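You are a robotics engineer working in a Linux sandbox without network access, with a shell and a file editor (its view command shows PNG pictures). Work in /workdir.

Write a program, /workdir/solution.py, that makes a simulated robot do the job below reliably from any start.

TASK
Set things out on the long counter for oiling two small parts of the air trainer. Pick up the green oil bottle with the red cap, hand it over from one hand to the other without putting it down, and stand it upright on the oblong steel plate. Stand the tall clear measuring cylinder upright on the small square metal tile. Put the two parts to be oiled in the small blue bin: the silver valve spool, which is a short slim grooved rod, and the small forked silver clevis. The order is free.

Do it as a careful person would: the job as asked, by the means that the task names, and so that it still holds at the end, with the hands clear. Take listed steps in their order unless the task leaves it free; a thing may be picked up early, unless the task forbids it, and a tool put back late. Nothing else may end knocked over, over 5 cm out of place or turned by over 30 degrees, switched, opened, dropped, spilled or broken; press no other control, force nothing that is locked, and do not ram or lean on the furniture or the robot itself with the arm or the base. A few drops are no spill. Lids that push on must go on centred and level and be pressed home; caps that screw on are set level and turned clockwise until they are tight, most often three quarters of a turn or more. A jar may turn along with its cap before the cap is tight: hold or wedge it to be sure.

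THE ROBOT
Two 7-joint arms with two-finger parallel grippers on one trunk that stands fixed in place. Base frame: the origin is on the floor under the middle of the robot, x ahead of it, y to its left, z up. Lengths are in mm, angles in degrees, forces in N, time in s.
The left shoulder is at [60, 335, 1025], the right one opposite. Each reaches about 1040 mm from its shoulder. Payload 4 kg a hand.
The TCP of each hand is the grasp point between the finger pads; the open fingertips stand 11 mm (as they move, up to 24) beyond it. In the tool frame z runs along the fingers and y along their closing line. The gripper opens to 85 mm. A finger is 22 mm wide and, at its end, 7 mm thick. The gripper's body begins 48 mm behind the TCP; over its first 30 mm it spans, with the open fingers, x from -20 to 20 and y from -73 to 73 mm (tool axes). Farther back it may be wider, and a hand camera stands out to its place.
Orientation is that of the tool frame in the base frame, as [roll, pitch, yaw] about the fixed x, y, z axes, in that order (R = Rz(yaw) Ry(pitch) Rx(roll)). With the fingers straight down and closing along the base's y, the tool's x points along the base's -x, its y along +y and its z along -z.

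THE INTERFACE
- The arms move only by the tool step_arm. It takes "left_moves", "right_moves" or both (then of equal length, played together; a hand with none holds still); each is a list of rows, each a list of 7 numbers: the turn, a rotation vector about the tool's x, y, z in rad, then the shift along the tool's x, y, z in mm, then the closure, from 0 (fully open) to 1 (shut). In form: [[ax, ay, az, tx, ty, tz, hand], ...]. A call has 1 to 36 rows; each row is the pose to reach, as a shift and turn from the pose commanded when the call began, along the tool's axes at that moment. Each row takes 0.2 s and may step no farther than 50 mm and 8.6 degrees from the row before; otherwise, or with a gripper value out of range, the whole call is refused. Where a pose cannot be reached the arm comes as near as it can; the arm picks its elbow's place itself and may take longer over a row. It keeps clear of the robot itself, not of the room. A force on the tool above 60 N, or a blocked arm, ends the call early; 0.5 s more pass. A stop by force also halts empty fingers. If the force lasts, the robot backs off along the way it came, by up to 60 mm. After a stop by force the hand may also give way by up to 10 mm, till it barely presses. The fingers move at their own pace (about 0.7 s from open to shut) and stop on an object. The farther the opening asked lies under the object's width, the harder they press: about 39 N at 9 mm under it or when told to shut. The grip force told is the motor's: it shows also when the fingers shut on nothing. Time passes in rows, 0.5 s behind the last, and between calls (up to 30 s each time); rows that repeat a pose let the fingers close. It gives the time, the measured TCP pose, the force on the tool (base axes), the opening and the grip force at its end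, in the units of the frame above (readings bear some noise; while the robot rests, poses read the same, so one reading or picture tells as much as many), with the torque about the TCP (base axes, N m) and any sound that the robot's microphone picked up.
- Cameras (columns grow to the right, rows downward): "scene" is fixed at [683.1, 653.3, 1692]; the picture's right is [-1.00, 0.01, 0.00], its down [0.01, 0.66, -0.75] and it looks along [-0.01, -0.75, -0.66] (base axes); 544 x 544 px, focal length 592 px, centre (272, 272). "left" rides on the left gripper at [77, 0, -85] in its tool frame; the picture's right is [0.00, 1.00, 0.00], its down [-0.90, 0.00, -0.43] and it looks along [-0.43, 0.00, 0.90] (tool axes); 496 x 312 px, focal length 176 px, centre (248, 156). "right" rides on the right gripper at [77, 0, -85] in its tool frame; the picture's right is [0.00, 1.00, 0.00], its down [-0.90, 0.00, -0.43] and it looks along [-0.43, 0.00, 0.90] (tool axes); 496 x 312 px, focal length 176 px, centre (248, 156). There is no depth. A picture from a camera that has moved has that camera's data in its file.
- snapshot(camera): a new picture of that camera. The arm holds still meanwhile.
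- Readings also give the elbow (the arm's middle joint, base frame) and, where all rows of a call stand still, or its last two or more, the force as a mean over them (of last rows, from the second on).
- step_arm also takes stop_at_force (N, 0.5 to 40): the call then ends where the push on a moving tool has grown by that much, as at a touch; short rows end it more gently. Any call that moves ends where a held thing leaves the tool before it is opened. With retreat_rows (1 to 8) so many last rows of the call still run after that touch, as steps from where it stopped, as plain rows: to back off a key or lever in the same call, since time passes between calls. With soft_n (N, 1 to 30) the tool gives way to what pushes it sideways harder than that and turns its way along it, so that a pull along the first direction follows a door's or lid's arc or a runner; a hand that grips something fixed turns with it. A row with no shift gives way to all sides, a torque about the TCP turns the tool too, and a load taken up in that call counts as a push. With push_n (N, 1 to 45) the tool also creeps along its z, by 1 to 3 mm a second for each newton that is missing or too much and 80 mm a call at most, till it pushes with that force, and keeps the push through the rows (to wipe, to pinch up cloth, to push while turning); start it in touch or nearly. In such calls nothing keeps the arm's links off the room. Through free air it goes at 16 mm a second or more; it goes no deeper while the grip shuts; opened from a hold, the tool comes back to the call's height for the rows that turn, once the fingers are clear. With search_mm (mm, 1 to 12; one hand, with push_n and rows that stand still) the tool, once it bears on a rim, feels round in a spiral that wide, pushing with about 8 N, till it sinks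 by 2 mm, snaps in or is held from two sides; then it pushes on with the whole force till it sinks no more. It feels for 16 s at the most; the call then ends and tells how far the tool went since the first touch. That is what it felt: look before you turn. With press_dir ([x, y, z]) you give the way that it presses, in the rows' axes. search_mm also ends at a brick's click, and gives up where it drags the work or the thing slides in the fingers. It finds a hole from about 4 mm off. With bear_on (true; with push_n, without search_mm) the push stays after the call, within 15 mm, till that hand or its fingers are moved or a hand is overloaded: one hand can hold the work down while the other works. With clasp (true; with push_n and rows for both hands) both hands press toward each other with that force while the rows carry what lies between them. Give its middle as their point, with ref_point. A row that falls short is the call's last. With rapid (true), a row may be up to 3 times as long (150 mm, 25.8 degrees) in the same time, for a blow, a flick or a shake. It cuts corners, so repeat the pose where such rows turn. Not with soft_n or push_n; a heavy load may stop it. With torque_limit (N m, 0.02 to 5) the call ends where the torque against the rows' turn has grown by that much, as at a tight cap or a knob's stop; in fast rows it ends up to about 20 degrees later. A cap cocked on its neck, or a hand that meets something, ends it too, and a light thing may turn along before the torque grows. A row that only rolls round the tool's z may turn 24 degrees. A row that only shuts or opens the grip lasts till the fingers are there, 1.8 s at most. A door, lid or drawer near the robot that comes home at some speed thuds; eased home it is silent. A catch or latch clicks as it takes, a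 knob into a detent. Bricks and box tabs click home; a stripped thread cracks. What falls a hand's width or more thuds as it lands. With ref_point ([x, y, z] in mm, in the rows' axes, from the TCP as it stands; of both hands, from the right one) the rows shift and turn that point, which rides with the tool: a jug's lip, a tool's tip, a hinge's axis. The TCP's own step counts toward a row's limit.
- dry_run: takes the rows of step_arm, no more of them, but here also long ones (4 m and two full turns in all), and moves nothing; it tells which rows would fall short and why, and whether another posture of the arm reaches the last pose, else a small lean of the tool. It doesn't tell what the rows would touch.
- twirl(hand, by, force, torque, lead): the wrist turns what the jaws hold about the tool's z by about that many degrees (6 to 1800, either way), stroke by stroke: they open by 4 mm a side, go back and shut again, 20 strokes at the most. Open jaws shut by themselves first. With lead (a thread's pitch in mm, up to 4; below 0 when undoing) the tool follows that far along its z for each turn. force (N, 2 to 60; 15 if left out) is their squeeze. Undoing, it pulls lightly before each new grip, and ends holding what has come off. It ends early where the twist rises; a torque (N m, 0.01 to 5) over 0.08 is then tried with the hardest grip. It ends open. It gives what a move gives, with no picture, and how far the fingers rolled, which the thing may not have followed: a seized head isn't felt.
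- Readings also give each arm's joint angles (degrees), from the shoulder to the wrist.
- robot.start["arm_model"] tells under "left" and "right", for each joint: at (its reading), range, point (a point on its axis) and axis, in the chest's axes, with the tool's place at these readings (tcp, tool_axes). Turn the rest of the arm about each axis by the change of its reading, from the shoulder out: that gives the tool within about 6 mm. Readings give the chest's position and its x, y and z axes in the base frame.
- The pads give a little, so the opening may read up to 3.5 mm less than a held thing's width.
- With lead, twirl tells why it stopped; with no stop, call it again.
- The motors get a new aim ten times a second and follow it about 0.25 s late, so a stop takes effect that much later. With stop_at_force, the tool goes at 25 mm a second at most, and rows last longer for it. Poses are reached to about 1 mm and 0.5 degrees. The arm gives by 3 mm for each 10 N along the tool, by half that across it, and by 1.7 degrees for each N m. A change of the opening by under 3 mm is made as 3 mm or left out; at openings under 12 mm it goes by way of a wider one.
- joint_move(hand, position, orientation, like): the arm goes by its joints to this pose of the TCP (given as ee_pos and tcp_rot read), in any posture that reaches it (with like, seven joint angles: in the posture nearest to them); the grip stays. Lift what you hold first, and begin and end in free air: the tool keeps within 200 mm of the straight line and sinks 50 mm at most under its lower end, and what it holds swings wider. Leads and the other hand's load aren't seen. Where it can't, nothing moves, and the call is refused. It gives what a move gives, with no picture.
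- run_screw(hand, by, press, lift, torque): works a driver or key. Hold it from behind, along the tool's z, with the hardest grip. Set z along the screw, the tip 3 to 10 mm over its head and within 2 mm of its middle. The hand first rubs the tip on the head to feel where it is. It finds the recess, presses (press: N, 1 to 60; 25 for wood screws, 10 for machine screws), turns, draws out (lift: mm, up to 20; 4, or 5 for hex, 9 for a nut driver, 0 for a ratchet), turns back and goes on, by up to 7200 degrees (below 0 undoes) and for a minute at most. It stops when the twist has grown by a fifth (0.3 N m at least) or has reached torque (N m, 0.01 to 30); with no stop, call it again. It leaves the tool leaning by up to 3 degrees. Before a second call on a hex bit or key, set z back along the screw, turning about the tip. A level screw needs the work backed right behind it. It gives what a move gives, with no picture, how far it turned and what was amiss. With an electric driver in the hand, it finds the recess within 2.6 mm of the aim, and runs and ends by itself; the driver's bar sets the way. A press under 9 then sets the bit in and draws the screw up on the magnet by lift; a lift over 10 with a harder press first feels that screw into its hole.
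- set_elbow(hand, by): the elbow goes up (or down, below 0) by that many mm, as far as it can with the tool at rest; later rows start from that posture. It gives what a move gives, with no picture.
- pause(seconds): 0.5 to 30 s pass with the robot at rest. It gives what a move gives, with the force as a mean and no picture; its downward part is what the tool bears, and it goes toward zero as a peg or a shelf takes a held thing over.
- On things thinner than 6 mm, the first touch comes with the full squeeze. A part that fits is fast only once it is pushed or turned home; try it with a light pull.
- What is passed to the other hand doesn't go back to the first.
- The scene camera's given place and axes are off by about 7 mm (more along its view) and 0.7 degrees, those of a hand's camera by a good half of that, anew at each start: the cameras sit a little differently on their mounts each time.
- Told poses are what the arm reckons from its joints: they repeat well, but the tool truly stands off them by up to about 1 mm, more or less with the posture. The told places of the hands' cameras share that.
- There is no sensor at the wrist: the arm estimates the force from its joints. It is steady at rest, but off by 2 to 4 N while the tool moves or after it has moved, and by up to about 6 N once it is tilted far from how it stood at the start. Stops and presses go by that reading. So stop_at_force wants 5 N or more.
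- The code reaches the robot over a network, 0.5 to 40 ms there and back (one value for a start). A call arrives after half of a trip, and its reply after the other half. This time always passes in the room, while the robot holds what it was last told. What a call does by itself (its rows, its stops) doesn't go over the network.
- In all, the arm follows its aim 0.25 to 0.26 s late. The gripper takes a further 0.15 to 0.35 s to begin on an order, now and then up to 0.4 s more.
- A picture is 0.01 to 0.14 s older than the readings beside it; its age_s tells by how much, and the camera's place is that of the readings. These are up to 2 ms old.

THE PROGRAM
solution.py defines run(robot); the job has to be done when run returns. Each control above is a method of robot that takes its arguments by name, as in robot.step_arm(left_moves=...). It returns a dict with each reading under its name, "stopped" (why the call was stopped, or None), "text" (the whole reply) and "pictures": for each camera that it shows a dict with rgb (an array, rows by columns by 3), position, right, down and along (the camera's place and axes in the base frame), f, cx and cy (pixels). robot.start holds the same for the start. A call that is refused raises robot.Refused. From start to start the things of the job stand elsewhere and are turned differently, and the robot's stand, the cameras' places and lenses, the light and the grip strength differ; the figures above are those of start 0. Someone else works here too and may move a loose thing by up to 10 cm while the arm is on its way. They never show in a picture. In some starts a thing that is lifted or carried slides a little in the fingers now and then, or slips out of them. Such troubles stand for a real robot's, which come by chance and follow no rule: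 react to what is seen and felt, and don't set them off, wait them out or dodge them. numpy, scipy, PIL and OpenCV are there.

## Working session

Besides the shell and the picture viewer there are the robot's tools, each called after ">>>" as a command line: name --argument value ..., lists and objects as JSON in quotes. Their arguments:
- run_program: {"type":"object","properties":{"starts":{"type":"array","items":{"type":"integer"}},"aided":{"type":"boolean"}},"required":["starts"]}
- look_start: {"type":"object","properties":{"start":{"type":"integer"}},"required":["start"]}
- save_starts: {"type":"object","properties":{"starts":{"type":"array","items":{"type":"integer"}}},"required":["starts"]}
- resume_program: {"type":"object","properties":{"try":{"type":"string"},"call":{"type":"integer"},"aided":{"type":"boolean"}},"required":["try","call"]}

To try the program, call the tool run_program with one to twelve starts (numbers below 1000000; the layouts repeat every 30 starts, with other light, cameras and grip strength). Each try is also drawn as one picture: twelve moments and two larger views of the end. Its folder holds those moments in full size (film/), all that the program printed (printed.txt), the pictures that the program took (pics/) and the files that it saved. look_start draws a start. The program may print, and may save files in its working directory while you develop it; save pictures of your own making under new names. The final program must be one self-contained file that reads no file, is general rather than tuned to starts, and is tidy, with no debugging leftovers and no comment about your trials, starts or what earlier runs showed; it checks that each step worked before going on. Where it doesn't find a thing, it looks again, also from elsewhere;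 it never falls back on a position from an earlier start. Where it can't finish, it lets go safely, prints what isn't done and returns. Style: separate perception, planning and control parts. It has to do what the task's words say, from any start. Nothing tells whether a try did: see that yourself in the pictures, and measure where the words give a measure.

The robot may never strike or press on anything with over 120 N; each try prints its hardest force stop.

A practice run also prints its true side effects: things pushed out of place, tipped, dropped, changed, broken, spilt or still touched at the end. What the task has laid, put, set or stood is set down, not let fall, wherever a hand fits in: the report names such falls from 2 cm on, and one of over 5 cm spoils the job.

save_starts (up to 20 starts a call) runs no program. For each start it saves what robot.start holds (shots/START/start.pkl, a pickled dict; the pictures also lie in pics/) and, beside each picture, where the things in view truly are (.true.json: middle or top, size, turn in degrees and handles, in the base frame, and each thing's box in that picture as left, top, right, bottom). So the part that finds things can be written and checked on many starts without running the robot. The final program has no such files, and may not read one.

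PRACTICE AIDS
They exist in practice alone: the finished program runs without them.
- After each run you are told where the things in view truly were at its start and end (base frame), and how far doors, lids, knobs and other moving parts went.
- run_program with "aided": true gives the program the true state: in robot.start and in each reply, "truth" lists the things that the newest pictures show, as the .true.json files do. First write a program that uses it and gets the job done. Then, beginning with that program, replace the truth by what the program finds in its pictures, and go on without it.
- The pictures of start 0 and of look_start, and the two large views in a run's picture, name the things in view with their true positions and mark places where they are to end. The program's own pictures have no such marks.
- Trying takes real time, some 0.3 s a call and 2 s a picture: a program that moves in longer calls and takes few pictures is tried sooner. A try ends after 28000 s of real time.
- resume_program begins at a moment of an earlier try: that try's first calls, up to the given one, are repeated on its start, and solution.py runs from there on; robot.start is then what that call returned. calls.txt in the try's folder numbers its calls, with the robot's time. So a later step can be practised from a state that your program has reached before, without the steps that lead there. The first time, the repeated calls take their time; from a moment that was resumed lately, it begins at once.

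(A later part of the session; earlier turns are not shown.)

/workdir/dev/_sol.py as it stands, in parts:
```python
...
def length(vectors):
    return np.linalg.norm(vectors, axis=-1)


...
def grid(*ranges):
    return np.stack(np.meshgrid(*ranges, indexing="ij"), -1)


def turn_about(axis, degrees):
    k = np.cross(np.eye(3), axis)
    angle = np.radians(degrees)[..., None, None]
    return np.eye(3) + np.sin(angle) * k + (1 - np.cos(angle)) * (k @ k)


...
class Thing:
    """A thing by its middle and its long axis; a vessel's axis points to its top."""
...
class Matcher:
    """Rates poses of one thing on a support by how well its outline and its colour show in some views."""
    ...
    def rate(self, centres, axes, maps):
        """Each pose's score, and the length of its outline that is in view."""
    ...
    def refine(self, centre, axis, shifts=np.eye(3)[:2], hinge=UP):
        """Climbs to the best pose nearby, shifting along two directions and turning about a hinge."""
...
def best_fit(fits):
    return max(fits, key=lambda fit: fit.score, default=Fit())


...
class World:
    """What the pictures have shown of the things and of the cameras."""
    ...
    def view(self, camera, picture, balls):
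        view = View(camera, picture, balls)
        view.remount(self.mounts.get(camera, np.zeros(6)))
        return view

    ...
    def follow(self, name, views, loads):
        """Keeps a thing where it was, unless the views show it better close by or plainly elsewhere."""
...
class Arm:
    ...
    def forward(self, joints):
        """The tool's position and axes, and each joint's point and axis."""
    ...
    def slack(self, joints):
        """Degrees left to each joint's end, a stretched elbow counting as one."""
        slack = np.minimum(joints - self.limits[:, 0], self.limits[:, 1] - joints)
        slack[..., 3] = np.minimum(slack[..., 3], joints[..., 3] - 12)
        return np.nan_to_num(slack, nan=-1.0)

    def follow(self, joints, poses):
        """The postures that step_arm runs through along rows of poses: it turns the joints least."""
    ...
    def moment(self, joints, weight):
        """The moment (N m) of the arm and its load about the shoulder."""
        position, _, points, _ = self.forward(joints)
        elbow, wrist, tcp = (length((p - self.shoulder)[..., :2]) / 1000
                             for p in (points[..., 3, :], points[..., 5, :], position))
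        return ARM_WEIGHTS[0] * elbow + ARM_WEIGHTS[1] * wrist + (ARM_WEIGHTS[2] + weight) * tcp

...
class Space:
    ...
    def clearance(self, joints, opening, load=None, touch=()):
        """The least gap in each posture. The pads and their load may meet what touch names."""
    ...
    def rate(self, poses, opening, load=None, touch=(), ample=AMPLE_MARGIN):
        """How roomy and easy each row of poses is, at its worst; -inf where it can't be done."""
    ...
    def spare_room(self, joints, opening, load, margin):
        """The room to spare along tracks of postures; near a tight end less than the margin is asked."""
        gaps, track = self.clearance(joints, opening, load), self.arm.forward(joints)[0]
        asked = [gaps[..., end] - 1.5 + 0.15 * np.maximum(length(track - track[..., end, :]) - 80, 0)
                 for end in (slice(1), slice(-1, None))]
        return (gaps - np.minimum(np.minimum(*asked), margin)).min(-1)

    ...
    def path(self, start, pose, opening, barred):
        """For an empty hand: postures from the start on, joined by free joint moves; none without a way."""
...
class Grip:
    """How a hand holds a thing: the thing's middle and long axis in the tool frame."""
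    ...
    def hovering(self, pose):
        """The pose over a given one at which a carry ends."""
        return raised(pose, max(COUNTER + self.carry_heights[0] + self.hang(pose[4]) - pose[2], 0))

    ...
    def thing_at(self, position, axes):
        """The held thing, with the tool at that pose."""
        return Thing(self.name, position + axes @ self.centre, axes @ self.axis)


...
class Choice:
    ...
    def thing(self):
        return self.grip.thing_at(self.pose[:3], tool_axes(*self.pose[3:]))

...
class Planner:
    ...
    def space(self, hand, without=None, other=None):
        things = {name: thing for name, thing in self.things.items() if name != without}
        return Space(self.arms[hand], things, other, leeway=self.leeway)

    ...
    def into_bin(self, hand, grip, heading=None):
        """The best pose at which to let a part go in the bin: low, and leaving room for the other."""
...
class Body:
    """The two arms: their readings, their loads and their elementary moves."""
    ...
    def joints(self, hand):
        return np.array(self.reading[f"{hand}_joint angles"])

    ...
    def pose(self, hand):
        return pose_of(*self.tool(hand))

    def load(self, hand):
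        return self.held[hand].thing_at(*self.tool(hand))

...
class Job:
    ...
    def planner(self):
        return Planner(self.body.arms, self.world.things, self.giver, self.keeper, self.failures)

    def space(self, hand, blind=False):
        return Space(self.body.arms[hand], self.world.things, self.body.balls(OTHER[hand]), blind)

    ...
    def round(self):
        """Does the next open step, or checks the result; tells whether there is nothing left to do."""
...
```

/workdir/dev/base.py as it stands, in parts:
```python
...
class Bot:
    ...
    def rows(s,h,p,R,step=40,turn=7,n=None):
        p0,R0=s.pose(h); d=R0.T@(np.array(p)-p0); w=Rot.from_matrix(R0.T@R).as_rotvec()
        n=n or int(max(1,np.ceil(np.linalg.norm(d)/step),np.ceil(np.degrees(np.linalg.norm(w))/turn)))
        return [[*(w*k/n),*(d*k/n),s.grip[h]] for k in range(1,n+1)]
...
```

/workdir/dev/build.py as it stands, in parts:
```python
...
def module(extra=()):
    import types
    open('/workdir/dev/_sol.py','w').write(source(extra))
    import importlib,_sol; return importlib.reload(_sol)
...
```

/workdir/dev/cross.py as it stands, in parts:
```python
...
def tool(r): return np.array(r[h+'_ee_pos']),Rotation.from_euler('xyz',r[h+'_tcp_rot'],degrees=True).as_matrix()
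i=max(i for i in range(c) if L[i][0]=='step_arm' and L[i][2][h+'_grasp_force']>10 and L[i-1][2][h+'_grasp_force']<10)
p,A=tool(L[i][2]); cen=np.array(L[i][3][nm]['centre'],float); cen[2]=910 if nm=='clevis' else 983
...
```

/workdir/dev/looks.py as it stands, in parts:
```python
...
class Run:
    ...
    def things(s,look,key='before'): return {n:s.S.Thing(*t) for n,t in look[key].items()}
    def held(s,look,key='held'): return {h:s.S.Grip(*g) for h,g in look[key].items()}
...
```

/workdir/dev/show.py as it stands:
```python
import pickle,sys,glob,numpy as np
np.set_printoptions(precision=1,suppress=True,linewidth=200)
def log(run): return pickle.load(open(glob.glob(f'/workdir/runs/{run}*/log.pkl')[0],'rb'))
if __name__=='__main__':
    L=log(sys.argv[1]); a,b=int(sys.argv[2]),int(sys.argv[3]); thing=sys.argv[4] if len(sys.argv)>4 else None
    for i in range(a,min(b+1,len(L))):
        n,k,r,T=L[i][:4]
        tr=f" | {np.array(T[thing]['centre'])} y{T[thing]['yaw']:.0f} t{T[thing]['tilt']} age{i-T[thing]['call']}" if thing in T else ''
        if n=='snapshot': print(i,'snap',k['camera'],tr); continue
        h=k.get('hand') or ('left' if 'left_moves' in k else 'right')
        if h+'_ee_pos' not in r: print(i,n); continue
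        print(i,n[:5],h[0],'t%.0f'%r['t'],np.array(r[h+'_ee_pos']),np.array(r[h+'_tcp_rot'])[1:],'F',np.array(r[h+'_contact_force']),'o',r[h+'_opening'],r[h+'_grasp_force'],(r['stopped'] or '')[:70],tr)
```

>>> resume_program --try "012_start18" --call 250 --aided true

```text
start 18: the program ran to its end; ended at 301 s after 14 calls; force stops 0; side effects: clevis is still touched; picture: runs/014_start18/film.png
truly, at the start (base frame, mm): air tool oil can middle [738.0, -332.0, 985.0], turned 131.0 degrees; steel slide plate middle [649.0, -72.0, 906.0], turned 49.0 degrees; measuring cylinder middle [564.0, -379.0, 985.0], turned -175.0 degrees; polished metal tile middle [800.0, -47.0, 904.0], turned 161.0 degrees; valve spool middle [701.0, 270.0, 983.0], turned -90.0 degrees; bin blue top [577.0, 103.0, 903.0], turned 42.0 degrees; rod clevis middle [564.0, -189.0, 910.0], turned 107.0 degrees; parts bin middle [577.0, 103.0, 925.0], turned 42.0 degrees; power supply box middle [697.0, 271.0, 937.0], turned -98.0 degrees
truly, at the end (base frame, mm): air tool oil can middle [650.0, -72.0, 997.0], turned -79.0 degrees; steel slide plate middle [649.0, -72.0, 906.0], turned 49.0 degrees; measuring cylinder middle [800.0, -47.0, 994.0], turned -173.0 degrees; polished metal tile middle [800.0, -47.0, 904.0], turned 161.0 degrees; valve spool middle [701.0, 270.0, 983.0], turned -90.0 degrees; bin blue top [577.0, 103.0, 903.0], turned 42.0 degrees; rod clevis middle [536.0, -88.0, 967.0], turned 100.0 degrees; parts bin middle [577.0, 103.0, 925.0], turned 42.0 degrees; counter reset button middle [703.0, 420.0, 1108.0], slid to -0.0 (shut 0.0, open 5.0); relay box stop button middle [703.0, 475.0, 1108.0], slid to -0.0 (shut 0.0,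 open 5.0); relay box start button middle [703.0, 530.0, 1108.0], slid to -0.0 (shut 0.0, open 5.0); relay box power switch middle [709.0, 610.0, 1148.0], turned to 0.0 degrees (shut 0.0, open 90.0); power supply box middle [697.0, 271.0, 937.0], turned -98.0 degrees
truly, parts that move: counter reset button slides from 0 (shut) to 5 (open) mm: -0 at the start, -0 to -0 on the way, -0 at the end; fourth cupboard right door turns from 0 (shut) to 100 (open) degrees: 0 at the start, 0 to 0 on the way, 0 at the end; relay box start button slides from 0 (shut) to 5 (open) mm: -0 at the start, -0 to -0 on the way, -0 at the end; relay box stop button slides from 0 (shut) to 5 (open) mm: -0 at the start, -0 to -0 on the way, -0 at the end; relay box power switch turns from 0 (shut) to 90 (open) degrees: 0 at the start, 0 to 0 on the way, 0 at the end
[360.1, 379.9, 1227.1] None [('rod clevis', [536.0, -88.0, 967.0]), ('parts bin', [577.0, 103.0, 925.0])]
[370.2, 383.8, 1227.4] None [('rod clevis', [536.0, -88.0, 967.0]), ('parts bin', [577.0, 103.0, 925.0])]
[380.2, 388.1, 1227.5] None [('rod clevis', [536.0, -88.0, 967.0]), ('parts bin', [577.0, 103.0, 925.0])]
[389.8, 391.8, 1226.8] None [('rod clevis', [536.0, -88.0, 967.0]), ('parts bin', [577.0, 103.0, 925.0])]
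[400.0, 396.1, 1227.8] None [('rod clevis', [536.0, -88.0, 967.0]), ('parts bin', [577.0, 103.0, 925.0])]
[409.7, 400.3, 1228.0] None [('rod clevis', [536.0, -88.0, 967.0]), ('parts bin', [577.0, 103.0, 925.0])]
[420.0, 404.0, 1227.2] None [('rod clevis', [536.0, -88.0, 967.0]), ('parts bin', [577.0, 103.0, 925.0])]
```

```bash
cd /workdir/dev; sed -i "s/L\[i-1\]\[2\]\[h+'_grasp_force'\]<10/L[i-1][2].get(h+'_grasp_force',99)<10/" cross.py; python3 cross.py 012_start18 250 right clevis && head -8 ../solution.py
```

```text
import numpy as np
from scipy.spatial.transform import Rotation
def run(robot):
    r=robot.start; h='right'; off=np.array([-1.216872462751193, 0.18680825365675552, 17.852851987449004]); b=np.array([577.0, 103.0, 925.0],float); half=10
    def tool(): return np.array(r[h+'_ee_pos']),Rotation.from_euler('xyz',r[h+'_tcp_rot'],degrees=True).as_matrix()
    p,A0=tool(); out=(p+A0@off-b)*(1,1,0); out/=np.linalg.norm(out)
    def move(to,step):
```

>>> resume_program --try "012_start18" --call 250 --aided true

```text
start 18: the program ran to its end; ended at 311 s after 11 calls; force stops 0; side effects: bin blue was pushed out of place; clevis is still touched; picture: runs/015_start18/film.png
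truly, at the start (base frame, mm): air tool oil can middle [738.0, -332.0, 985.0], turned 131.0 degrees; steel slide plate middle [649.0, -72.0, 906.0], turned 49.0 degrees; measuring cylinder middle [564.0, -379.0, 985.0], turned -175.0 degrees; polished metal tile middle [800.0, -47.0, 904.0], turned 161.0 degrees; valve spool middle [701.0, 270.0, 983.0], turned -90.0 degrees; bin blue top [577.0, 103.0, 903.0], turned 42.0 degrees; rod clevis middle [564.0, -189.0, 910.0], turned 107.0 degrees; parts bin middle [577.0, 103.0, 925.0], turned 42.0 degrees; power supply box middle [697.0, 271.0, 937.0], turned -98.0 degrees
truly, at the end (base frame, mm): air tool oil can middle [650.0, -72.0, 997.0], turned -79.0 degrees; steel slide plate middle [649.0, -72.0, 906.0], turned 49.0 degrees; measuring cylinder middle [800.0, -47.0, 994.0], turned -173.0 degrees; polished metal tile middle [800.0, -47.0, 904.0], turned 161.0 degrees; valve spool middle [701.0, 270.0, 983.0], turned -90.0 degrees; bin blue top [567.0, 33.0, 903.0], turned 34.0 degrees; rod clevis middle [553.0, -10.0, 961.0], turned 100.0 degrees; parts bin middle [567.0, 33.0, 925.0], turned 34.0 degrees; power supply box middle [697.0, 271.0, 937.0], turned -98.0 degrees; counter reset button middle [703.0, 420.0, 1108.0], slid to -0.0 (shut 0.0, open 5.0); relay box stop button middle [703.0, 475.0, 1108.0], slid to -0.0 (shut 0.0, open 5.0); relay box start button middle [703.0, 530.0, 1108.0], slid to -0.0 (shut 0.0, open 5.0)
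truly, parts that move: counter reset button slides from 0 (shut) to 5 (open) mm: -0 at the start, -0 to -0 on the way, -0 at the end; relay box stop button slides from 0 (shut) to 5 (open) mm: -0 at the start, -0 to -0 on the way, -0 at the end; relay box start button slides from 0 (shut) to 5 (open) mm: -0 at the start, -0 to -0 on the way, -0 at the end
2.5 3.0 2.4 3.2 ([577.0, 103.0], 42.0) ([577.0, 102.0], 42.0)
2 2.1 0.8 3.1 ([577.0, 102.0], 42.0) ([567.0, 33.0], 34.0)
```

```bash
cd /workdir/dev; cat > state.py <<'E'
import pickle,show,build,numpy as np
M=build.module()
class R: 
    Refused=Exception
def job(run,c,keeper=None):
    L=show.log(run); K=pickle.load(open(f'/workdir/runs/{run}/looks.pkl','rb')); lk=[k for k in K if k['call']-1<=c][-1]
    r=R(); r.start=L[0][2]; j=M.Job(r); j.body.reading=[l[2] for l in L[:c+1] if 'left_ee_pos' in l[2]][-1]
    j.world.things={n:M.Thing(*v) for n,v in lk['after'].items()}; j.world.mounts=lk['mounts']; j.keeper=keeper
    for h,g in lk['held_after'].items(): j.body.held[h]=M.Grip(*g)
    return j
E
cat > t19.py <<'E'
from state import *
j=job('012_start19',258); h='left'; g=j.body.held[h]; start=j.body.pose(h); print(start,j.body.joints(h),g)
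for n,t in j.world.things.items(): print(n,t.centre,round(t.yaw))
c=j.planner.into_bin(h,g,start[3]); print(c.score,c.pose); sp=j.space(h); goal=g.hovering(c.pose)
routes=sp.routes(start,goal,g)
tracks=np.concatenate([np.linspace(routes[:,i],routes[:,i+1],n,False,axis=1) for i,n in enumerate((3,12,2,12,3))]+[routes[:,5:]],1)
P=sp.arm.follow(j.body.joints(h),tracks); room=sp.spare_room(P,g.width,g,12)
missed=M.length(sp.arm.forward(P)[0]-tracks[...,:3]).max(-1); sl=sp.arm.slack(P)[:,3:].min((-1,-2)); mo=sp.arm.moment(P,1)[:,3:].max(-1)
print(len(room),(room>0).sum(),(missed<12).sum(),(sl>1).sum(),(mo<34.5).sum(),mo.min())
i=np.argmax(room); print(routes[i]); print(np.column_stack([P[i],sp.clearance(P[i],g.width,g),sp.arm.moment(P[i],1)]))
E
python3 t19.py
```

```text
bash:  4539 Killed                     python3 t19.py
```

View /workdir/runs/012_start19/film.png

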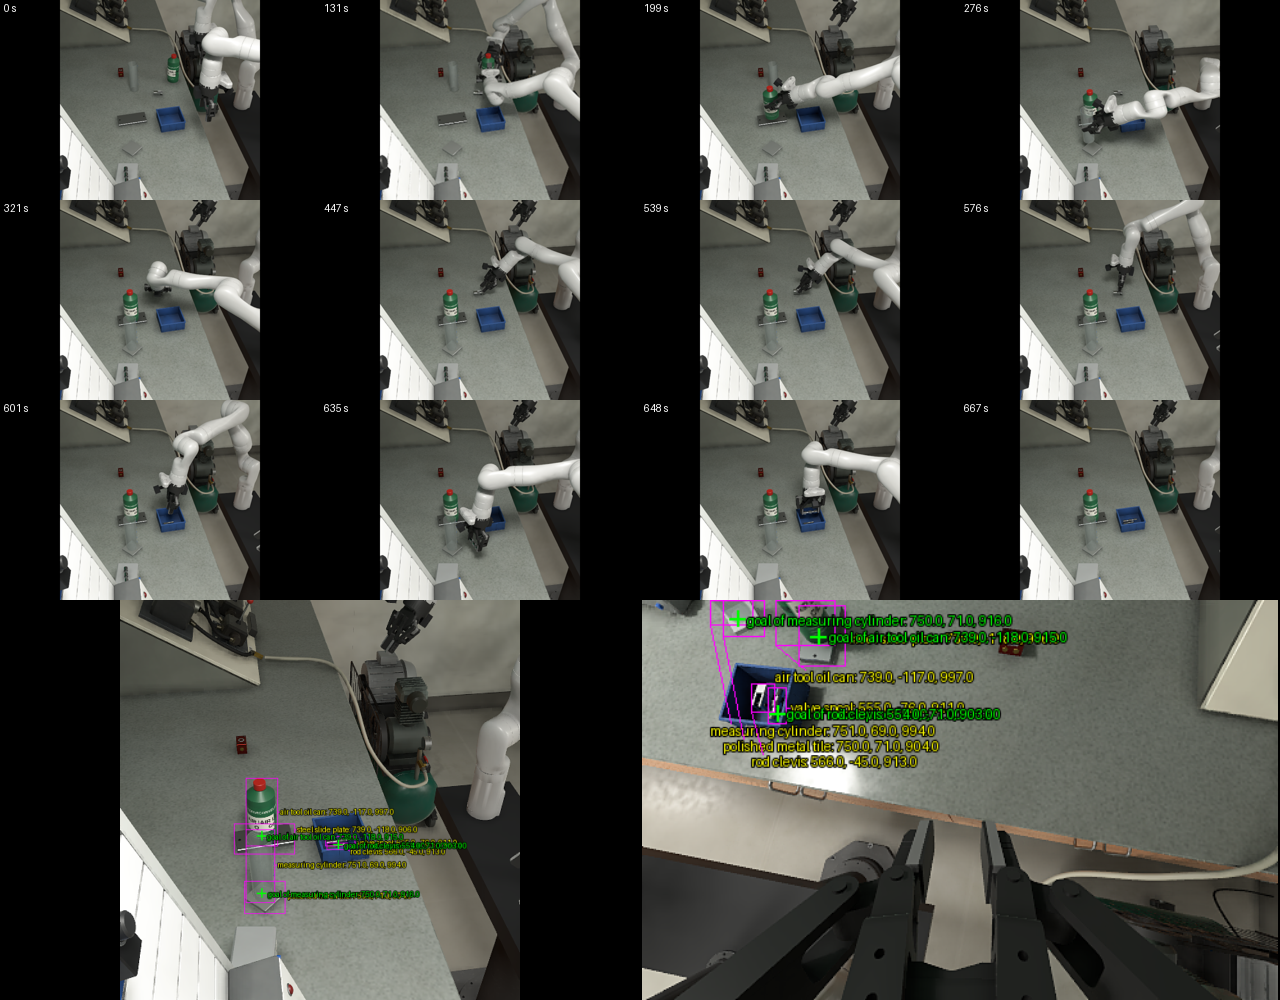

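```bash
cd /workdir/dev; export OMP_NUM_THREADS=1 OPENBLAS_NUM_THREADS=1; cat > t19.py <<'E'
from state import *
import sys
j=job('012_start19',int(sys.argv[1])); h='left'; g=j.body.held[h]; start=j.body.pose(h); print(start,j.body.joints(h),g)
for n,t in j.world.things.items(): print(n,t.centre,round(t.yaw))
c=j.planner.into_bin(h,g,start[3]); print(c.score,c.pose); sp=j.space(h); goal=g.hovering(c.pose)
routes=sp.routes(start,goal,g)
tracks=np.concatenate([np.linspace(routes[:,i],routes[:,i+1],n,False,axis=1) for i,n in enumerate((3,12,2,12,3))]+[routes[:,5:]],1)
P=sp.arm.follow(j.body.joints(h),tracks); room=np.concatenate([sp.spare_room(P[i:i+30],g.width,g,12) for i in range(0,len(P),30)])
missed=M.length(sp.arm.forward(P)[0]-tracks[...,:3]).max(-1); sl=sp.arm.slack(P)[:,3:].min((-1,-2)); mo=sp.arm.moment(P,1)[:,3:].max(-1)
print(len(room),(room>0).sum(),(missed<12).sum(),(sl>1).sum(),(mo<34.5).sum(),mo.min())
i=np.argmax(np.where(missed<12,room,-99)); print(routes[i]); print(np.column_stack([P[i],sp.clearance(P[i],g.width,g),sp.arm.moment(P[i],1)])[::2])
print(sp.arm.limits)
E
python3 t19.py 258; python3 t19.py 301 | head -12
```

```text
[ 583.4 -294.9  939.4 -100.3   49.7] [ 36.9  68.1  -2.3  23.3 -35.1  71.6  69.1] Grip(name='clevis', width=51, centre=array([-4.8,  0. , 16. ]), axis=array([0., 1., 0.]), merit=0.0, play=35.0)
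bin [552.6 -71.9 925. ] 4
valve [ 783.9 -534.4  918. ] 89
supply [778.6 270.6 937.5] 81
plate [ 739.6 -116.9  906. ] 5
tile [748.4  71.5 904.5] 43
spool [778.9 270.8 983. ] 90
bottle [ 739.  -115.2  997. ] 0
cylinder [752.3  69.3 994. ] 0
-7.297235320660288 [565.2 -57.3 945.  229.2  90. ]
945 169 176 107 945 30.42262241593498
[[ 583.4 -294.9  939.4 -100.3   49.7]
 [ 583.4 -294.9 1014.3 -100.3   49.7]
 [ 578.8 -235.5 1015.2  -82.9   59.8]
 [ 578.8 -235.5 1015.2  -82.9   59.8]
 [ 565.2  -57.3 1015.  -130.8   90. ]
 [ 565.2  -57.3  982.  -130.8   90. ]]
[[ 36.9  68.   -2.3  23.5 -35.1  71.5  69.2  14.1  31.3]
 [ 37.2  69.6  -1.3  10.7 -34.5  80.7  62.7  62.9  31.4]
 [ 37.4  69.3  -0.4   6.1 -33.7  84.3  58.6  62.9  31.2]
 [ 37.8  63.1   0.5  19.  -32.6  77.9  59.5  62.9  30.6]
 [ 38.4  59.5   1.6  25.7 -31.6  74.6  58.3  62.9  30. ]
 [ 39.1  56.8   2.9  30.4 -30.5  72.3  56.3  62.9  29.5]
 [ 39.9  54.7   4.4  34.  -29.5  70.8  53.9  62.9  29.1]
 [ 40.8  52.9   5.9  36.8 -28.4  69.8  51.3  62.9  28.7]
 [ 41.3  52.1   6.6  38.  -27.9  69.5  49.9  62.9  28.5]
 [ 40.2  53.4   6.3  34.1 -26.8  75.2  52.7  62.9  28.6]
 [ 38.6  56.2   6.2  26.  -24.6  86.   58.4  62.9  28.7]
 [ 37.7  58.7   6.7  18.9 -22.1  95.3  64.8  45.2  28.8]
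 [ 37.6  59.4   7.7  16.1 -19.3 101.2  72.7  38.4  28.5]
 [ 38.3  57.    9.3  20.4 -15.6 101.9  82.2  40.9  28. ]
 [ 39.7  52.7  10.7  29.2 -11.2  98.6  92.1  44.6  27.1]
 [ 40.7  50.   11.3  36.8  -8.7  93.7  96.9  35.1  26.6]
 [ 41.   49.9  11.3  41.   -8.6  89.6  97.2  15.9  26.6]]
[[-175.  175.]
 [-126.  126.]
 [-175.  175.]
 [   2.  145.]
 [-175.  175.]
 [-117.  117.]
 [-175.  175.]]
[ 570.7 -304.1  942.4   -1.2   50.2] [ 63.7  67.6   1.4  23.3  35.2  71.8 -68.2] Grip(name='clevis', width=20, centre=array([-4.8,  0. , 19.6]), axis=array([0.8, 0. , 0.6]), merit=0.0, play=35.0)
bin [552.6 -71.9 925. ] 4
valve [ 783.9 -534.4  918. ] 89
supply [778.6 270.6 937.5] 81
plate [ 739.1 -115.2  906. ] 5
tile [748.4  71.5 904.5] 43
spool [778.9 270.8 983. ] 90
bottle [ 739.  -115.2  997. ] 0
cylinder [752.3  69.3 994. ] 0
-22.07095488934727 [546.  -87.3 947.1 319.2  50. ]
945 422 120 309 945 30.282234279696475
[[ 570.7 -304.1  942.4   -1.2   50.2]
```

```bash
cd /workdir/dev; python3 show.py 012_start19 84 131 bottle | grep -v "snap left\|snap right" | cut -c1-200; echo; python3 show.py 012_start17 76 130 bottle | grep -v "snap left\|snap right" | cut -c1-200
```

```text
84 step_ r t131 [ 519.3 -361.4 1037. ] [-68.8  65.7] F [ 0.  -0.2 -0.8] o 85.1 0.1   | [ 521. -360. 1033.] y-47 t0 age0
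85 step_ r t133 [ 487.2 -433.4 1068.8] [-68.1  64.7] F [-0.8  0.5 -0.4] o 85.1 0.0   | [ 521. -360. 1033.] y-47 t0 age0
86 snap scene  | [ 521. -360. 1033.] y-47 t0 age0
89 joint r t135 [ 487.6 -431.8 1119.6] [-68.1  64.6] F [-0.7  0.5  0.5] o 85.1 0.1   | [ 521. -360. 1033.] y-47 t0 age0
90 joint r t139 [ 601.  -759.3 1323. ] [-37.8  69.7] F [-1.9  0.7  1.2] o 85.1 0.0   | [ 521. -360. 1033.] y-47 t0 age0
91 joint r t143 [ 357.5 -855.4 1278.1] [-35.1   3.7] F [-0.7  0.9  1.7] o 85.1 0.1   | [ 521. -360. 1033.] y-47 t0 age0
92 joint r t147 [ 349.7 -500.  1230.2] [-34.9  10.1] F [-0.5 -0.9  0.7] o 85.1 0.0   | [ 521. -360. 1033.] y-47 t0 age0
93 snap scene  | [ 521. -360. 1033.] y-47 t0 age0
96 step_ l t150 [ 590.9 -355.4  989.3] [-69.8 -75.5] F [-1.5 -4.3 -3.3] o 66.8 21.3   | [ 591. -357. 1038.] y-29 t2 age0
97 snap scene  | [ 591. -357. 1038.] y-29 t2 age0
100 step_ l t153 [ 624.5 -324.4  987.7] [-69.7 -73.5] F [-1.1 -5.  -2.6] o 66.8 21.5   | [ 625. -327. 1037.] y-27 t2 age0
101 snap scene  | [ 625. -327. 1037.] y-27 t2 age0
104 step_ l t156 [ 647.6 -282.7  987.9] [-69.7 -73.6] F [-0.6 -4.5 -3.9] o 66.8 21.0   | [ 648. -285. 1037.] y-27 t2 age0
105 snap scene  | [ 648. -285. 1037.] y-27 t2 age0
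108 step_ l t159 [ 681.4 -221.8  985. ] [-69.7 -73.4] F [-0.1 -4.6 -2.8] o 66.8 21.3   | [ 682. -224. 1034.] y-27 t2 age0
109 snap scene  | [ 682. -224. 1034.] y-27 t2 age0
112 step_ l t162 [ 714.8 -163.5  985.2] [-70.7 -68.4] F [-1.1 -4.8 -2.7] o 66.8 21.3   | [ 715. -165. 1034.] y-21 t1 age0
113 snap scene  | [ 715. -165. 1034.] y-21 t1 age0
116 step_ l t165 [ 730.9 -124.4  985.7] [-67.3 -63. ] F [-0.6 -5.3 -3.3] o 66.8 21.1   | [ 733. -128. 1034.] y-17 t5 age0
117 snap scene  | [ 733. -128. 1034.] y-17 t5 age0
120 step_ l t168 [ 736.1 -112.   985.5] [-66.8 -63.6] F [-0.4 -5.7 -3.1] o 66.8 21.6   | [ 738. -116. 1034.] y-17 t5 age0
121 snap scene  | [ 738. -116. 1034.] y-17 t5 age0
124 step_ l t171 [ 737.3 -111.5  956.9] [-67.1 -63.1] F [-1.1 -4.8 -3.4] o 66.8 21.4   | [ 739. -115. 1006.] y-17 t5 age0
125 step_ l t174 [ 736.8 -111.3  950.5] [-67.6 -63.2] F [ 0.2 -4.9  0.9] o 66.8 21.1 stopped in row 11 (left hand): the force on the tool changed by as muc  | [ 738. -115.  999.] y-17 t4 age0
126 step_ l t175 [ 736.8 -111.3  950.5] [-67.2 -63.9] F [-0.9 -4.9  3.2] o 85.1 0.1   | [ 737. -107.  997.] y-14 t0 age0
127 step_ l t177 [700.5 -41.4 983. ] [-67.4 -62.8] F [-0.6 -4.9  1.6] o 85.1 0.1   | [ 737. -107.  997.] y-14 t0 age0
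128 snap scene  | [ 737. -107.  997.] y-14 t0 age0
131 joint l t184 [ 670.3   -5.  1061. ] [-71.7 -40.8] F [-2.  -4.9  4.1] o 85.1 0.0   | [ 737. -107.  997.] y-14 t0 age0

76 step_ r t115 [ 818.3  -60.8 1039.5] [-67.9  65. ] F [-4.6 -2.1  2.5] o 85.2 0.1   | [ 820.  -59. 1034.] y-3 t0 age0
77 step_ r t117 [ 785.9 -132.5 1071.5] [-67.9  64.9] F [-7.8 -1.7  3.3] o 85.2 0.1   | [ 820.  -59. 1034.] y-3 t0 age0
78 snap scene  | [ 820.  -59. 1034.] y-3 t0 age0
81 joint r t121 [ 548.  -484.6 1064.7] [-22.3  43.1] F [-2.1 -2.   0.9] o 85.2 0.1   | [ 820.  -59. 1034.] y-3 t0 age0
82 joint r t124 [ 245.6 -536.5 1260.4] [-34.9  -7.9] F [-1.1 -2.6  0.4] o 84.8 0.2   | [ 820.  -59. 1034.] y-3 t0 age0
83 joint r t126 [ 350.5 -500.2 1229.9] [-35.   10.1] F [-2.  -2.6  1.9] o 84.8 0.1   | [ 820.  -59. 1034.] y-3 t0 age0
84 snap scene  | [ 820.  -59. 1034.] y-3 t0 age0
87 step_ l t130 [859.5  23.9 986.4] [-68.6 -26.9] F [ 0.3 -1.4 -2.3] o 67.2 36.6   | [ 863.   22. 1036.] y12 t3 age0
88 snap scene  | [ 863.   22. 1036.] y12 t3 age0
91 step_ l t132 [879.8  62.7 985.9] [-67.4 -19.4] F [ 0.3 -2.  -2.9] o 67.2 36.1   | [ 885.   61. 1035.] y19 t5 age0
92 snap scene  | [ 884.   61. 1035.] y19 t5 age0
95 step_ l t136 [887.5  75.9 978.6] [-66.6 -17. ] F [-0.6 -1.7 -2.1] o 67.2 36.6   | [ 893.   74. 1028.] y22 t5 age0
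96 snap scene  | [ 893.   74. 1028.] y22 t5 age0
99 step_ l t139 [887.1  76.7 950.2] [-66.5 -17.6] F [-0.9 -1.7 -0.8] o 67.2 36.4   | [ 893.   75. 1000.] y22 t5 age0
100 step_ l t142 [887.9  76.2 949.7] [-67.6 -17.1] F [-0.1 -1.8 -1.7] o 67.2 36.3 stopped in row 13 (left hand): the force on the tool changed by as muc  | [893.  75. 999.] y22 t4 age0
101 snap scene  | [893.  75. 999.] y22 t4 age0
104 step_ l t146 [887.8  76.4 949.8] [-67.4 -17. ] F [-0.1 -2.1 -1.8] o 67.2 36.6 stopped in row 10 (left hand): the force on the tool changed by as muc  | [893.  75. 999.] y22 t5 age0
105 snap scene  | [893.  75. 999.] y22 t5 age0
108 step_ l t150 [888.1  76.4 949.9] [-67.1 -17.1] F [-0.3 -2.7 -1.9] o 67.2 36.1 stopped in row 9 (left hand): the force on the tool changed by as much  | [893.  75. 999.] y22 t5 age0
109 snap scene  | [893.  75. 999.] y22 t5 age0
112 snap scene  | [893.  75. 999.] y22 t5 age0
115 step_ l t156 [887.6  75.1 983.2] [-65.9  -4.2] F [-0.3 -1.3 -1.4] o 67.2 36.0   | [ 894.   75. 1033.] y35 t6 age0
116 snap scene  | [ 894.   75. 1032.] y35 t6 age0
119 step_ l t159 [885.6  74.  985. ] [-67.1   5.6] F [ 0.6 -0.8 -1.7] o 67.2 36.7   | [ 891.   74. 1034.] y44 t5 age0
120 snap scene  | [ 891.   75. 1034.] y44 t5 age0
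123 step_ l t162 [876.2  84.  983.5] [-71.7  -1.1] F [ 0.4 -0.2 -3.4] o 67.2 36.0   | [ 878.   84. 1033.] y37 t0 age0
124 snap scene  | [ 877.   84. 1033.] y37 t0 age0
127 step_ l t166 [875.   84.8 953.5] [-71.9  -2.3] F [ 0.7 -1.4 -1.8] o 67.2 36.1   | [ 876.   85. 1003.] y37 t0 age0
128 step_ l t170 [876.   84.8 947.4] [-71.9  -2. ] F [ 0.6 -1.  -1.9] o 67.2 36.4 stopped in row 15 (left hand): the force on the tool changed by as muc  | [877.  85. 997.] y37 t0 age0
129 step_ l t172 [876.   84.7 946.5] [-72.4  -1.2] F [ 0.2 -1.3 -1.9] o 85.2 0.1   | [877.  85. 997.] y37 t0 age0
130 step_ l t174 [794.8  87.4 973.7] [-71.9  -2. ] F [ 0.8  1.  -1.7] o 85.2 0.1   | [877.  85. 997.] y37 t0 age0
```

```bash
cd /workdir/dev; cat > tilts.py <<'E'
import sys,pickle,show,glob,os,numpy as np
from scipy.spatial.transform import Rotation
def tool(r,h): return np.array(r[h+'_ee_pos']),Rotation.from_euler('xyz',r[h+'_tcp_rot'],degrees=True).as_matrix()
tl=lambda a: np.degrees(np.arccos(np.clip(a[2],-1,1)))
for r in [os.path.basename(x) for a in sys.argv[1:] for x in sorted(glob.glob('/workdir/runs/'+a))]:
    if not os.path.exists(f'/workdir/runs/{r}/looks.pkl'): continue
    L=show.pickle.load(open(f'/workdir/runs/{r}/log.pkl','rb')); K=pickle.load(open(f'/workdir/runs/{r}/looks.pkl','rb')); first={}; rows={}
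    for k in K:
        c=k['call']-1; rd=[l[2] for l in L[:c+1] if 'left_ee_pos' in l[2]][-1]; T=L[c][3]
        for h in('left','right'):
            g=k['held'].get(h)
            if not g or g[0] not in('bottle','cylinder'): first.pop(h,None); continue
            first.setdefault(h,(g,c)); g0,c0=first[h]; g1=k['held_after'][h]; p,A=tool(rd,h)
            t=T[g[0]]
            rows.setdefault((c0,h,g[0]),[]).append((t['tilt'],tl(A@g0[3]),tl(A@g1[3]),np.array(t['centre'])-(p+A@g0[2]),np.array(t['centre'])-(p+A@g1[2])))
    for key,v in rows.items():
        d=max(abs(a-b) for a,b,*_ in v); e=max(abs(a-c) for a,b,c,*_ in v)
        last=v[-1]
        if d>1.5 or e>1.5 or max(np.linalg.norm(x[3]) for x in v)>4 or max(np.linalg.norm(x[4]) for x in v)>4:
            print(r[:11],*key,'true tilt in hand %.0f est err %.0f'%(d,e),'| true shift',last[3],'est err',last[4],'max %.0f'%max(np.linalg.norm(x[4]) for x in v))
E
python3 tilts.py '007*' '008*' '009*' '012*'
```

```text
007_start0 40 left bottle true tilt in hand 1 est err 2 | true shift [ 0.3 -0.8  0. ] est err [ 0.2  0.1 -0.2] max 5
007_start0 90 right bottle true tilt in hand 1 est err 2 | true shift [ 2.3  0.1 -1.2] est err [ 1.4 -0.2 -3. ] max 3
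008_start2 153 right bottle true tilt in hand 1 est err 18 | true shift [-0. -1. -2.] est err [-1.6 -0.9  0.1] max 5
008_start4 138 left cylinder true tilt in hand 1 est err 1 | true shift [-4.   2.1  1. ] est err [-0.8  0.7 -0.1] max 1
008_start5 76 right bottle true tilt in hand 1 est err 1 | true shift [-0.7 -0.3 -5.7] est err [-0.4 -0.1  0.3] max 8
008_start5 139 left cylinder true tilt in hand 2 est err 1 | true shift [  1.2  -0.3 -48.4] est err [ 0.1  0.4 -0.5] max 2
008_start8 40 right bottle true tilt in hand 1 est err 3 | true shift [-0.2  1.4 -0.2] est err [-1.3  0.1  1. ] max 3
008_start8 96 left bottle true tilt in hand 2 est err 2 | true shift [-0.2 -0.1  1.6] est err [-0.2 -0.1  1. ] max 2
008_start8 177 left bottle true tilt in hand 1 est err 1 | true shift [  4.9  -5.4 -46.3] est err [ 0.2 -0.8  0. ] max 2
008_start8 317 right cylinder true tilt in hand 1 est err 2 | true shift [ 0.5  0.7 -0.5] est err [-0.2  0.6  0.3] max 3
009_start11 89 right bottle true tilt in hand 0 est err 2 | true shift [ 1.5 -0.3 -0.6] est err [ 0.8 -1.2 -1. ] max 2
009_start11 142 left bottle true tilt in hand 2 est err 1 | true shift [ 0.9  0.4 -3.8] est err [0.2 0.6 0.3] max 4
009_start12 41 left cylinder true tilt in hand 1 est err 1 | true shift [ -0.6   0.8 -27.7] est err [-0.1  0.6  2.2] max 2
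009_start12 88 left bottle true tilt in hand 0 est err 1 | true shift [ -0.4   0.4 -31.4] est err [-0.3 -0.1 -0.3] max 1
009_start12 132 right bottle true tilt in hand 1 est err 5 | true shift [  1.7   3.  -52.1] est err [-0.7 -0.5 -0.6] max 7
009_start13 40 right bottle true tilt in hand 1 est err 2 | true shift [-0.2  0.  -1.2] est err [-0.4 -1.4  0.1] max 5
009_start13 96 left bottle true tilt in hand 2 est err 1 | true shift [ 0.4 -1.9 -0.9] est err [ 0.6 -2.3 -0.6] max 2
009_start13 145 left cylinder true tilt in hand 2 est err 1 | true shift [-3.7  2.6 -1.3] est err [ 0.1 -1.8  0.7] max 3
009_start6 108 left bottle true tilt in hand 0 est err 2 | true shift [ 0.5 -0.2  0.1] est err [ 0.5 -0.2 -0.8] max 2
012_start14 41 left cylinder true tilt in hand 2 est err 2 | true shift [  2.7  -2.8 -48.3] est err [ 1.1 -1.   0.8] max 2
012_start15 136 right bottle true tilt in hand 0 est err 2 | true shift [ 1.5 -1.7 -1.1] est err [-1.  -1.8 -1.3] max 8
012_start16 96 left bottle true tilt in hand 1 est err 1 | true shift [ -1.9   1.3 -19.7] est err [ 0.3 -1.2 -2.1] max 2
012_start17 80 left bottle true tilt in hand 0 est err 5 | true shift [-0.5  0.8 -1.5] est err [ 0.7  0.8 -2.8] max 7
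012_start18 101 right bottle true tilt in hand 1 est err 1 | true shift [  1.5   0.1 -52.3] est err [ 0.8 -0.2  1.1] max 2
012_start18 184 left bottle true tilt in hand 1 est err 0 | true shift [-0.8 -0.3 -5.6] est err [-0.6 -0.3  0.7] max 2
012_start19 88 left bottle true tilt in hand 0 est err 5 | true shift [-0.5  1.  -1.2] est err [-0.6  1.2 -0.5] max 4
012_start6 162 left bottle true tilt in hand 1 est err 1 | true shift [-1.4  1.2 -5.8] est err [ 0.  -0.4  0.4] max 4
```

```bash
cd /workdir/dev; export OMP_NUM_THREADS=1 OPENBLAS_NUM_THREADS=1; cat > t_inhand.py <<'E'
# for each look with a held vessel: fits from the true-ish grip (first grip + true slide) : ratios of false corrections
import sys,pickle,show,glob,os,numpy as np,build
from multiprocessing import Pool
from scipy.spatial.transform import Rotation
M=build.module()
class R: Refused=Exception
def one(r):
    L=pickle.load(open(f'/workdir/runs/{r}/log.pkl','rb')); K=pickle.load(open(f'/workdir/runs/{r}/looks.pkl','rb')); first={}; out=[]
    rb=R(); rb.start=L[0][2]; B=M.Body(rb); W=M.World()
    for k in K:
        c=k['call']-1; B.reading=[l[2] for l in L[:c+1] if 'left_ee_pos' in l[2]][-1]; T=L[c][3]; W.mounts=k['mounts']; views=None
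        for h in('left','right'):
            g=k['held'].get(h)
            if not g or g[0] not in('bottle','cylinder'): first.pop(h,None); continue
            first.setdefault(h,M.Grip(*g)); g=first[h]; p,A=B.tool(h); v=g.thing_at(p,A)
            if views is None:
                balls=np.vstack([B.balls(x,loaded=False) for x in M.HANDS]); views=[W.view(L[i][1]['camera'],L[i][2]['pictures'][L[i][1]['camera']],balls) for i in range(c-2,c+1)]
            true=np.array(T[g.name]['centre'],float); m=M.Matcher(v.name,views,{},None,v.centre); ahead=np.cross(v.axis,A[:,1]); sh=np.array([v.axis,ahead])
            res=[m.fit(v).score]
            for tilts,aheads in (((0,),(0,)),((0,),np.arange(-9,10,3)),(np.arange(-15,16,3),np.arange(-9,10,3))):
                sl=M.grid(np.arange(-12.0,91,3),aheads,tilts).reshape(-1,3); cs=v.centre+sl[:,:2]@np.array([-v.axis,ahead]); ts=M.turn_about(A[:,1],sl[:,2])@v.axis
                st=np.argsort(-m.rate(cs,ts,m.coarse)[0])[:4]
                f=M.best_fit(m.refine(cc,aa,sh*[[1],[len(aheads)>1]],A[:,1] if len(tilts)>1 else aa) for cc,aa in [(v.centre,v.axis),*zip(cs[st],ts[st])])
                res+=[f.score,*(sh@(f.thing.centre-v.centre)),np.degrees(np.arccos(min(1,f.thing.axis@v.axis)))]
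            d=sh@(true-v.centre); out.append((r,c,h,g.name,g.height,d,res))
            if abs(d[0])>12: first[h]=M.replace(g,centre=(true-p)@A*(1,0,1))
    return out
if __name__=='__main__':
    runs=[os.path.basename(x) for a in sys.argv[1:] for x in sorted(glob.glob('/workdir/runs/'+a)) if os.path.exists(x+'/looks.pkl')]
    with Pool(2) as P: O=sum(P.map(one,runs,1),[])
    pickle.dump(O,open('inhand.pkl','wb'))
E
time python3 t_inhand.py '007*' '008*' '009*' '012*'
cat > t_inhand2.py <<'E'
import pickle,numpy as np
np.set_printoptions(precision=2,suppress=True,linewidth=200)
O=pickle.load(open('inhand.pkl','rb')); print(len(O))
print('true slides')
for r,c,h,n,ht,d,res in O:
    if abs(d[0])>12: print(r[:11],c,n,'%.0f'%ht,d.round(0),np.array(res))
for n in('bottle','cylinder'):
  for low in(0,1):
    X=np.array([[*d,*res] for r,c,h,nn,ht,d,res in O if abs(d[0])<=12 and nn==n and (ht<60)==low])
    if not len(X): continue
    print(n,'low' if low else 'high',len(X),'true d',np.percentile(X[:,0],[0,5,50,95,100]),np.percentile(X[:,1],[0,5,50,95,100]),'score',np.percentile(X[:,2],[0,5,50]))
    for j in(3,7,11):
        print('  ratio',np.percentile(X[:,j]/np.maximum(X[:,2],.01),[50,90,99,100]),'err along',np.percentile(abs(X[:,j+1]-X[:,0]),[50,90,99,100]),'ahead',np.percentile(abs(X[:,j+2]-X[:,1]),[50,90,99,100]),'tilt',np.percentile(X[:,j+3],[50,90,99,100]))
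    print('  tilt/no tilt',np.percentile(X[:,11]/X[:,7],[50,90,99,100]))
E
python3 t_inhand2.py
```

```text
567
true slides
008_start5 151 cylinder 95 [-48.   1.] [  0.07   0.25 -49.5    0.     0.     0.31 -55.62   4.75   0.     0.46 -47.75   1.63   2.49]
008_start8 181 bottle 88 [-46.   5.] [  0.08   0.27 -45.5   -0.     0.     0.47 -44.63   5.     0.     0.5  -46.5    5.37   1.48]
009_start12 41 cylinder 95 [-28.  -1.] [  0.18   0.37 -29.88  -0.     0.     0.39 -28.88  -1.     0.     0.41 -29.88  -0.63   0.42]
009_start12 88 bottle 88 [-32.  -0.] [  0.09   0.38 -32.     0.     0.     0.39 -33.25  -0.87   0.     0.4  -32.     0.     0.93]
009_start12 142 bottle 35 [-52.   3.] [  0.04   0.27 -50.5   -0.     0.     0.49 -52.12   4.13   0.     0.54 -52.37   4.38   0.42]
012_start14 49 cylinder 95 [-48.   6.] [  0.03   0.19 -41.87   0.     0.     0.35 -48.5    5.     0.     0.42 -49.25   6.5    2.58]
012_start16 96 bottle 88 [-18.  -2.] [  0.09   0.35 -19.87   0.     0.     0.44 -16.5   -3.     0.     0.45 -16.62  -3.     0.17]
012_start18 105 bottle 88 [-53.   2.] [  0.11   0.45 -53.37  -0.     0.     0.47 -52.75   0.62   0.     0.47 -53.37   0.62   0.25]
bottle high 239 true d [-2.2  -1.59 -0.3   0.91  1.8 ] [-1.32 -0.9   0.48  1.81  2.82] score [0.2  0.24 0.38]
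  ratio [1.06 1.18 1.61 1.65] err along [0.68 1.59 5.15 7.57] ahead [0.65 1.53 2.47 2.82] tilt [0. 0. 0. 0.]
  ratio [1.13 1.49 2.07 2.41] err along [0.61 1.43 2.98 7.57] ahead [0.67 1.54 2.51 3.04] tilt [0. 0. 0. 0.]
  ratio [1.17 1.49 2.16 2.48] err along [0.56 1.46 2.29 2.97] ahead [ 0.69  1.77  6.46 11.56] tilt [ 0.34  1.7   4.42 10.52]
  tilt/no tilt [1.01 1.09 1.18 1.23]
bottle low 169 true d [-6.59 -5.64 -0.64  0.36  1.2 ] [-2.32 -1.43  0.14  1.63  2.3 ] score [0.04 0.16 0.3 ]
  ratio [1.08 1.34 4.25 4.69] err along [ 1.03  3.12 14.35 21.5 ] ahead [0.7  1.58 2.27 2.32] tilt [0. 0. 0. 0.]
  ratio [1.34 1.97 6.52 6.87] err along [ 0.94  3.11  8.49 14.57] ahead [0.78 2.02 2.88 3.16] tilt [0. 0. 0. 0.]
  ratio [1.42 2.06 6.68 7.59] err along [ 0.7   2.53  7.93 11.27] ahead [0.83 2.15 4.28 8.03] tilt [ 0.67  3.25  5.71 10.69]
  tilt/no tilt [1.03 1.2  1.33 1.47]
cylinder high 151 true d [-1.9  -0.94 -0.14  0.69  1.19] [-4.55 -1.81  0.47  1.73  2.39] score [0.02 0.16 0.25]
  ratio [1.12 1.35 5.38 7.88] err along [ 0.69  1.91  4.9  69.79] ahead [0.68 1.79 4.43 4.55] tilt [0. 0. 0. 0.]
  ratio [ 1.23  1.7   9.43 16.03] err along [ 0.71  2.01  3.47 68.91] ahead [0.88 2.09 2.97 3.37] tilt [0. 0. 0. 0.]
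  ratio [ 1.32  1.78 12.02 21.29] err along [0.72 1.81 2.55 2.64] ahead [0.94 1.79 2.3  2.6 ] tilt [0.42 1.35 2.26 3.25]
  tilt/no tilt [1.05 1.14 1.3  1.33]
real	1m28.646s
user	2m48.031s
sys	0m2.657s
```

```bash
cd /workdir/dev; cat > corr.py <<'E'
import sys,pickle,glob,os,numpy as np
np.set_printoptions(precision=1,suppress=True,linewidth=200)
S={}
for r in [os.path.basename(x) for a in sys.argv[1:] for x in sorted(glob.glob('/workdir/runs/'+a))]:
    if not os.path.exists(f'/workdir/runs/{r}/looks.pkl'): continue
    L=pickle.load(open(f'/workdir/runs/{r}/log.pkl','rb')); K=pickle.load(open(f'/workdir/runs/{r}/looks.pkl','rb'))
    for k in K:
        T=L[k['call']-1][3]
        for n,a in k['after'].items():
            b=k['before'].get(n)
            if b is not None and n in T and np.linalg.norm(a[1]-b[1])>0:
                t=np.array(T[n]['centre']); eb,ea=np.linalg.norm((b[1]-t)[:2]),np.linalg.norm((a[1]-t)[:2]); S.setdefault(n,[]).append((eb,ea))
                if ea>4.5 and ea>eb: print(r,k['call']-1,n,'%.1f -> %.1f'%(eb,ea),[g[0] for g in k['held'].values()])
    print(r,'first',{n:round(float(np.linalg.norm((a[1]-T0['centre'])[:2])),1) for n,a in K[0]['before'].items() for T0 in [L[K[0]['call']-1][3].get(n)] if T0 and n not in('valve','supply')})
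for n,v in S.items():
    v=np.array(v); v=v[v[:,0]<15]; print(n,len(v),'before',np.percentile(v[:,0],[50,90,100]),'after',np.percentile(v[:,1],[50,90,100]))
E
python3 corr.py '009*' '012*'
```

```text
009_start1 189 spool 3.7 -> 7.1 ['cylinder']
009_start1 first {'bottle': 1.1, 'bin': 2.3, 'plate': 0.7, 'tile': 1.4, 'clevis': 1.1, 'spool': 3.7, 'cylinder': 1.5}
009_start10 60 plate 1.0 -> 5.8 ['bottle']
009_start10 149 plate 3.4 -> 6.0 ['cylinder']
009_start10 191 plate 3.3 -> 5.8 ['clevis']
009_start10 first {'bottle': 1.4, 'bin': 2.0, 'plate': 1.0, 'tile': 1.0, 'clevis': 1.4, 'spool': 1.0, 'cylinder': 1.1}
009_start11 first {'bottle': 0.9, 'bin': 1.6, 'plate': 24.3, 'tile': 0.5, 'clevis': 0.7, 'spool': 1.1, 'cylinder': 0.7}
009_start12 first {'bottle': 0.9, 'bin': 1.9, 'plate': 0.6, 'tile': 0.5, 'clevis': 0.6, 'spool': 0.6, 'cylinder': 0.4}
009_start13 276 spool 3.6 -> 4.5 []
009_start13 first {'bottle': 1.7, 'bin': 1.0, 'plate': 2.0, 'tile': 1.8, 'clevis': 1.4, 'spool': 2.1, 'cylinder': 1.4}
009_start6 165 supply 1.5 -> 7.8 ['cylinder']
009_start6 316 supply 7.8 -> 8.1 []
009_start6 first {'bottle': 0.6, 'bin': 3.1, 'plate': 0.7, 'tile': 1.3, 'clevis': 0.6, 'spool': 0.5, 'cylinder': 1.5}
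009_start7 first {'bottle': 1.0, 'bin': 1.1, 'plate': 0.9, 'clevis': 1.5, 'spool': 0.8, 'cylinder': 0.6, 'tile': 7.6}
009_start9 193 plate 1.7 -> 4.7 ['bottle']
009_start9 233 cylinder 4.5 -> 5.7 ['spool']
009_start9 first {'bottle': 0.7, 'bin': 1.0, 'plate': 1.7, 'tile': 1.1, 'clevis': 1.4, 'spool': 0.6, 'cylinder': 0.4}
012_start14 first {'bottle': 1.0, 'bin': 2.5, 'plate': 1.6, 'tile': 1.0, 'clevis': 1.6, 'spool': 1.2, 'cylinder': 1.0}
012_start15 first {'bottle': 0.6, 'bin': 0.3, 'plate': 4.1, 'tile': 1.1, 'clevis': 0.8, 'spool': 1.8, 'cylinder': 0.4}
012_start16 first {'bottle': 1.1, 'bin': 1.3, 'plate': 1.9, 'tile': 0.9, 'clevis': 1.7, 'spool': 1.9, 'cylinder': 1.3}
012_start17 first {'bottle': 0.9, 'bin': 1.2, 'plate': 1.2, 'tile': 0.8, 'clevis': 1.2, 'spool': 2.5, 'cylinder': 1.6}
012_start18 first {'bottle': 0.6, 'bin': 1.2, 'plate': 1.0, 'tile': 0.2, 'clevis': 1.0, 'spool': 1.3, 'cylinder': 0.4}
012_start19 first {'bottle': 0.8, 'bin': 2.6, 'plate': 1.4, 'tile': 1.5, 'clevis': 1.8, 'spool': 1.8, 'cylinder': 0.5}
012_start6 65 supply 1.9 -> 7.8 ['cylinder']
012_start6 173 plate 0.9 -> 7.8 ['bottle']
012_start6 189 supply 7.6 -> 7.8 ['bottle']
012_start6 first {'bottle': 1.0, 'bin': 2.7, 'plate': 0.9, 'tile': 1.2, 'clevis': 0.9, 'spool': 0.6, 'cylinder': 2.4}
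clevis 82 before [1.5 2.9 5.9] after [1.4 2.7 4.4]
plate 41 before [2.  4.2 7.8] after [2.5 4.7 7.8]
tile 58 before [1.5 2.6 7.6] after [1.7 2.9 3.8]
cylinder 66 before [1.7 2.9 4.5] after [1.6 3.1 5.7]
bin 29 before [ 2.1  4.  10.8] after [2.1 3.6 4.4]
spool 51 before [1.8 3.8 7.1] after [1.2 3.2 7.1]
bottle 22 before [1.2 2.3 9.1] after [1.1 2.4 2.6]
supply 7 before [7.6 7.9 8.1] after [7.8 7.9 8.1]
```

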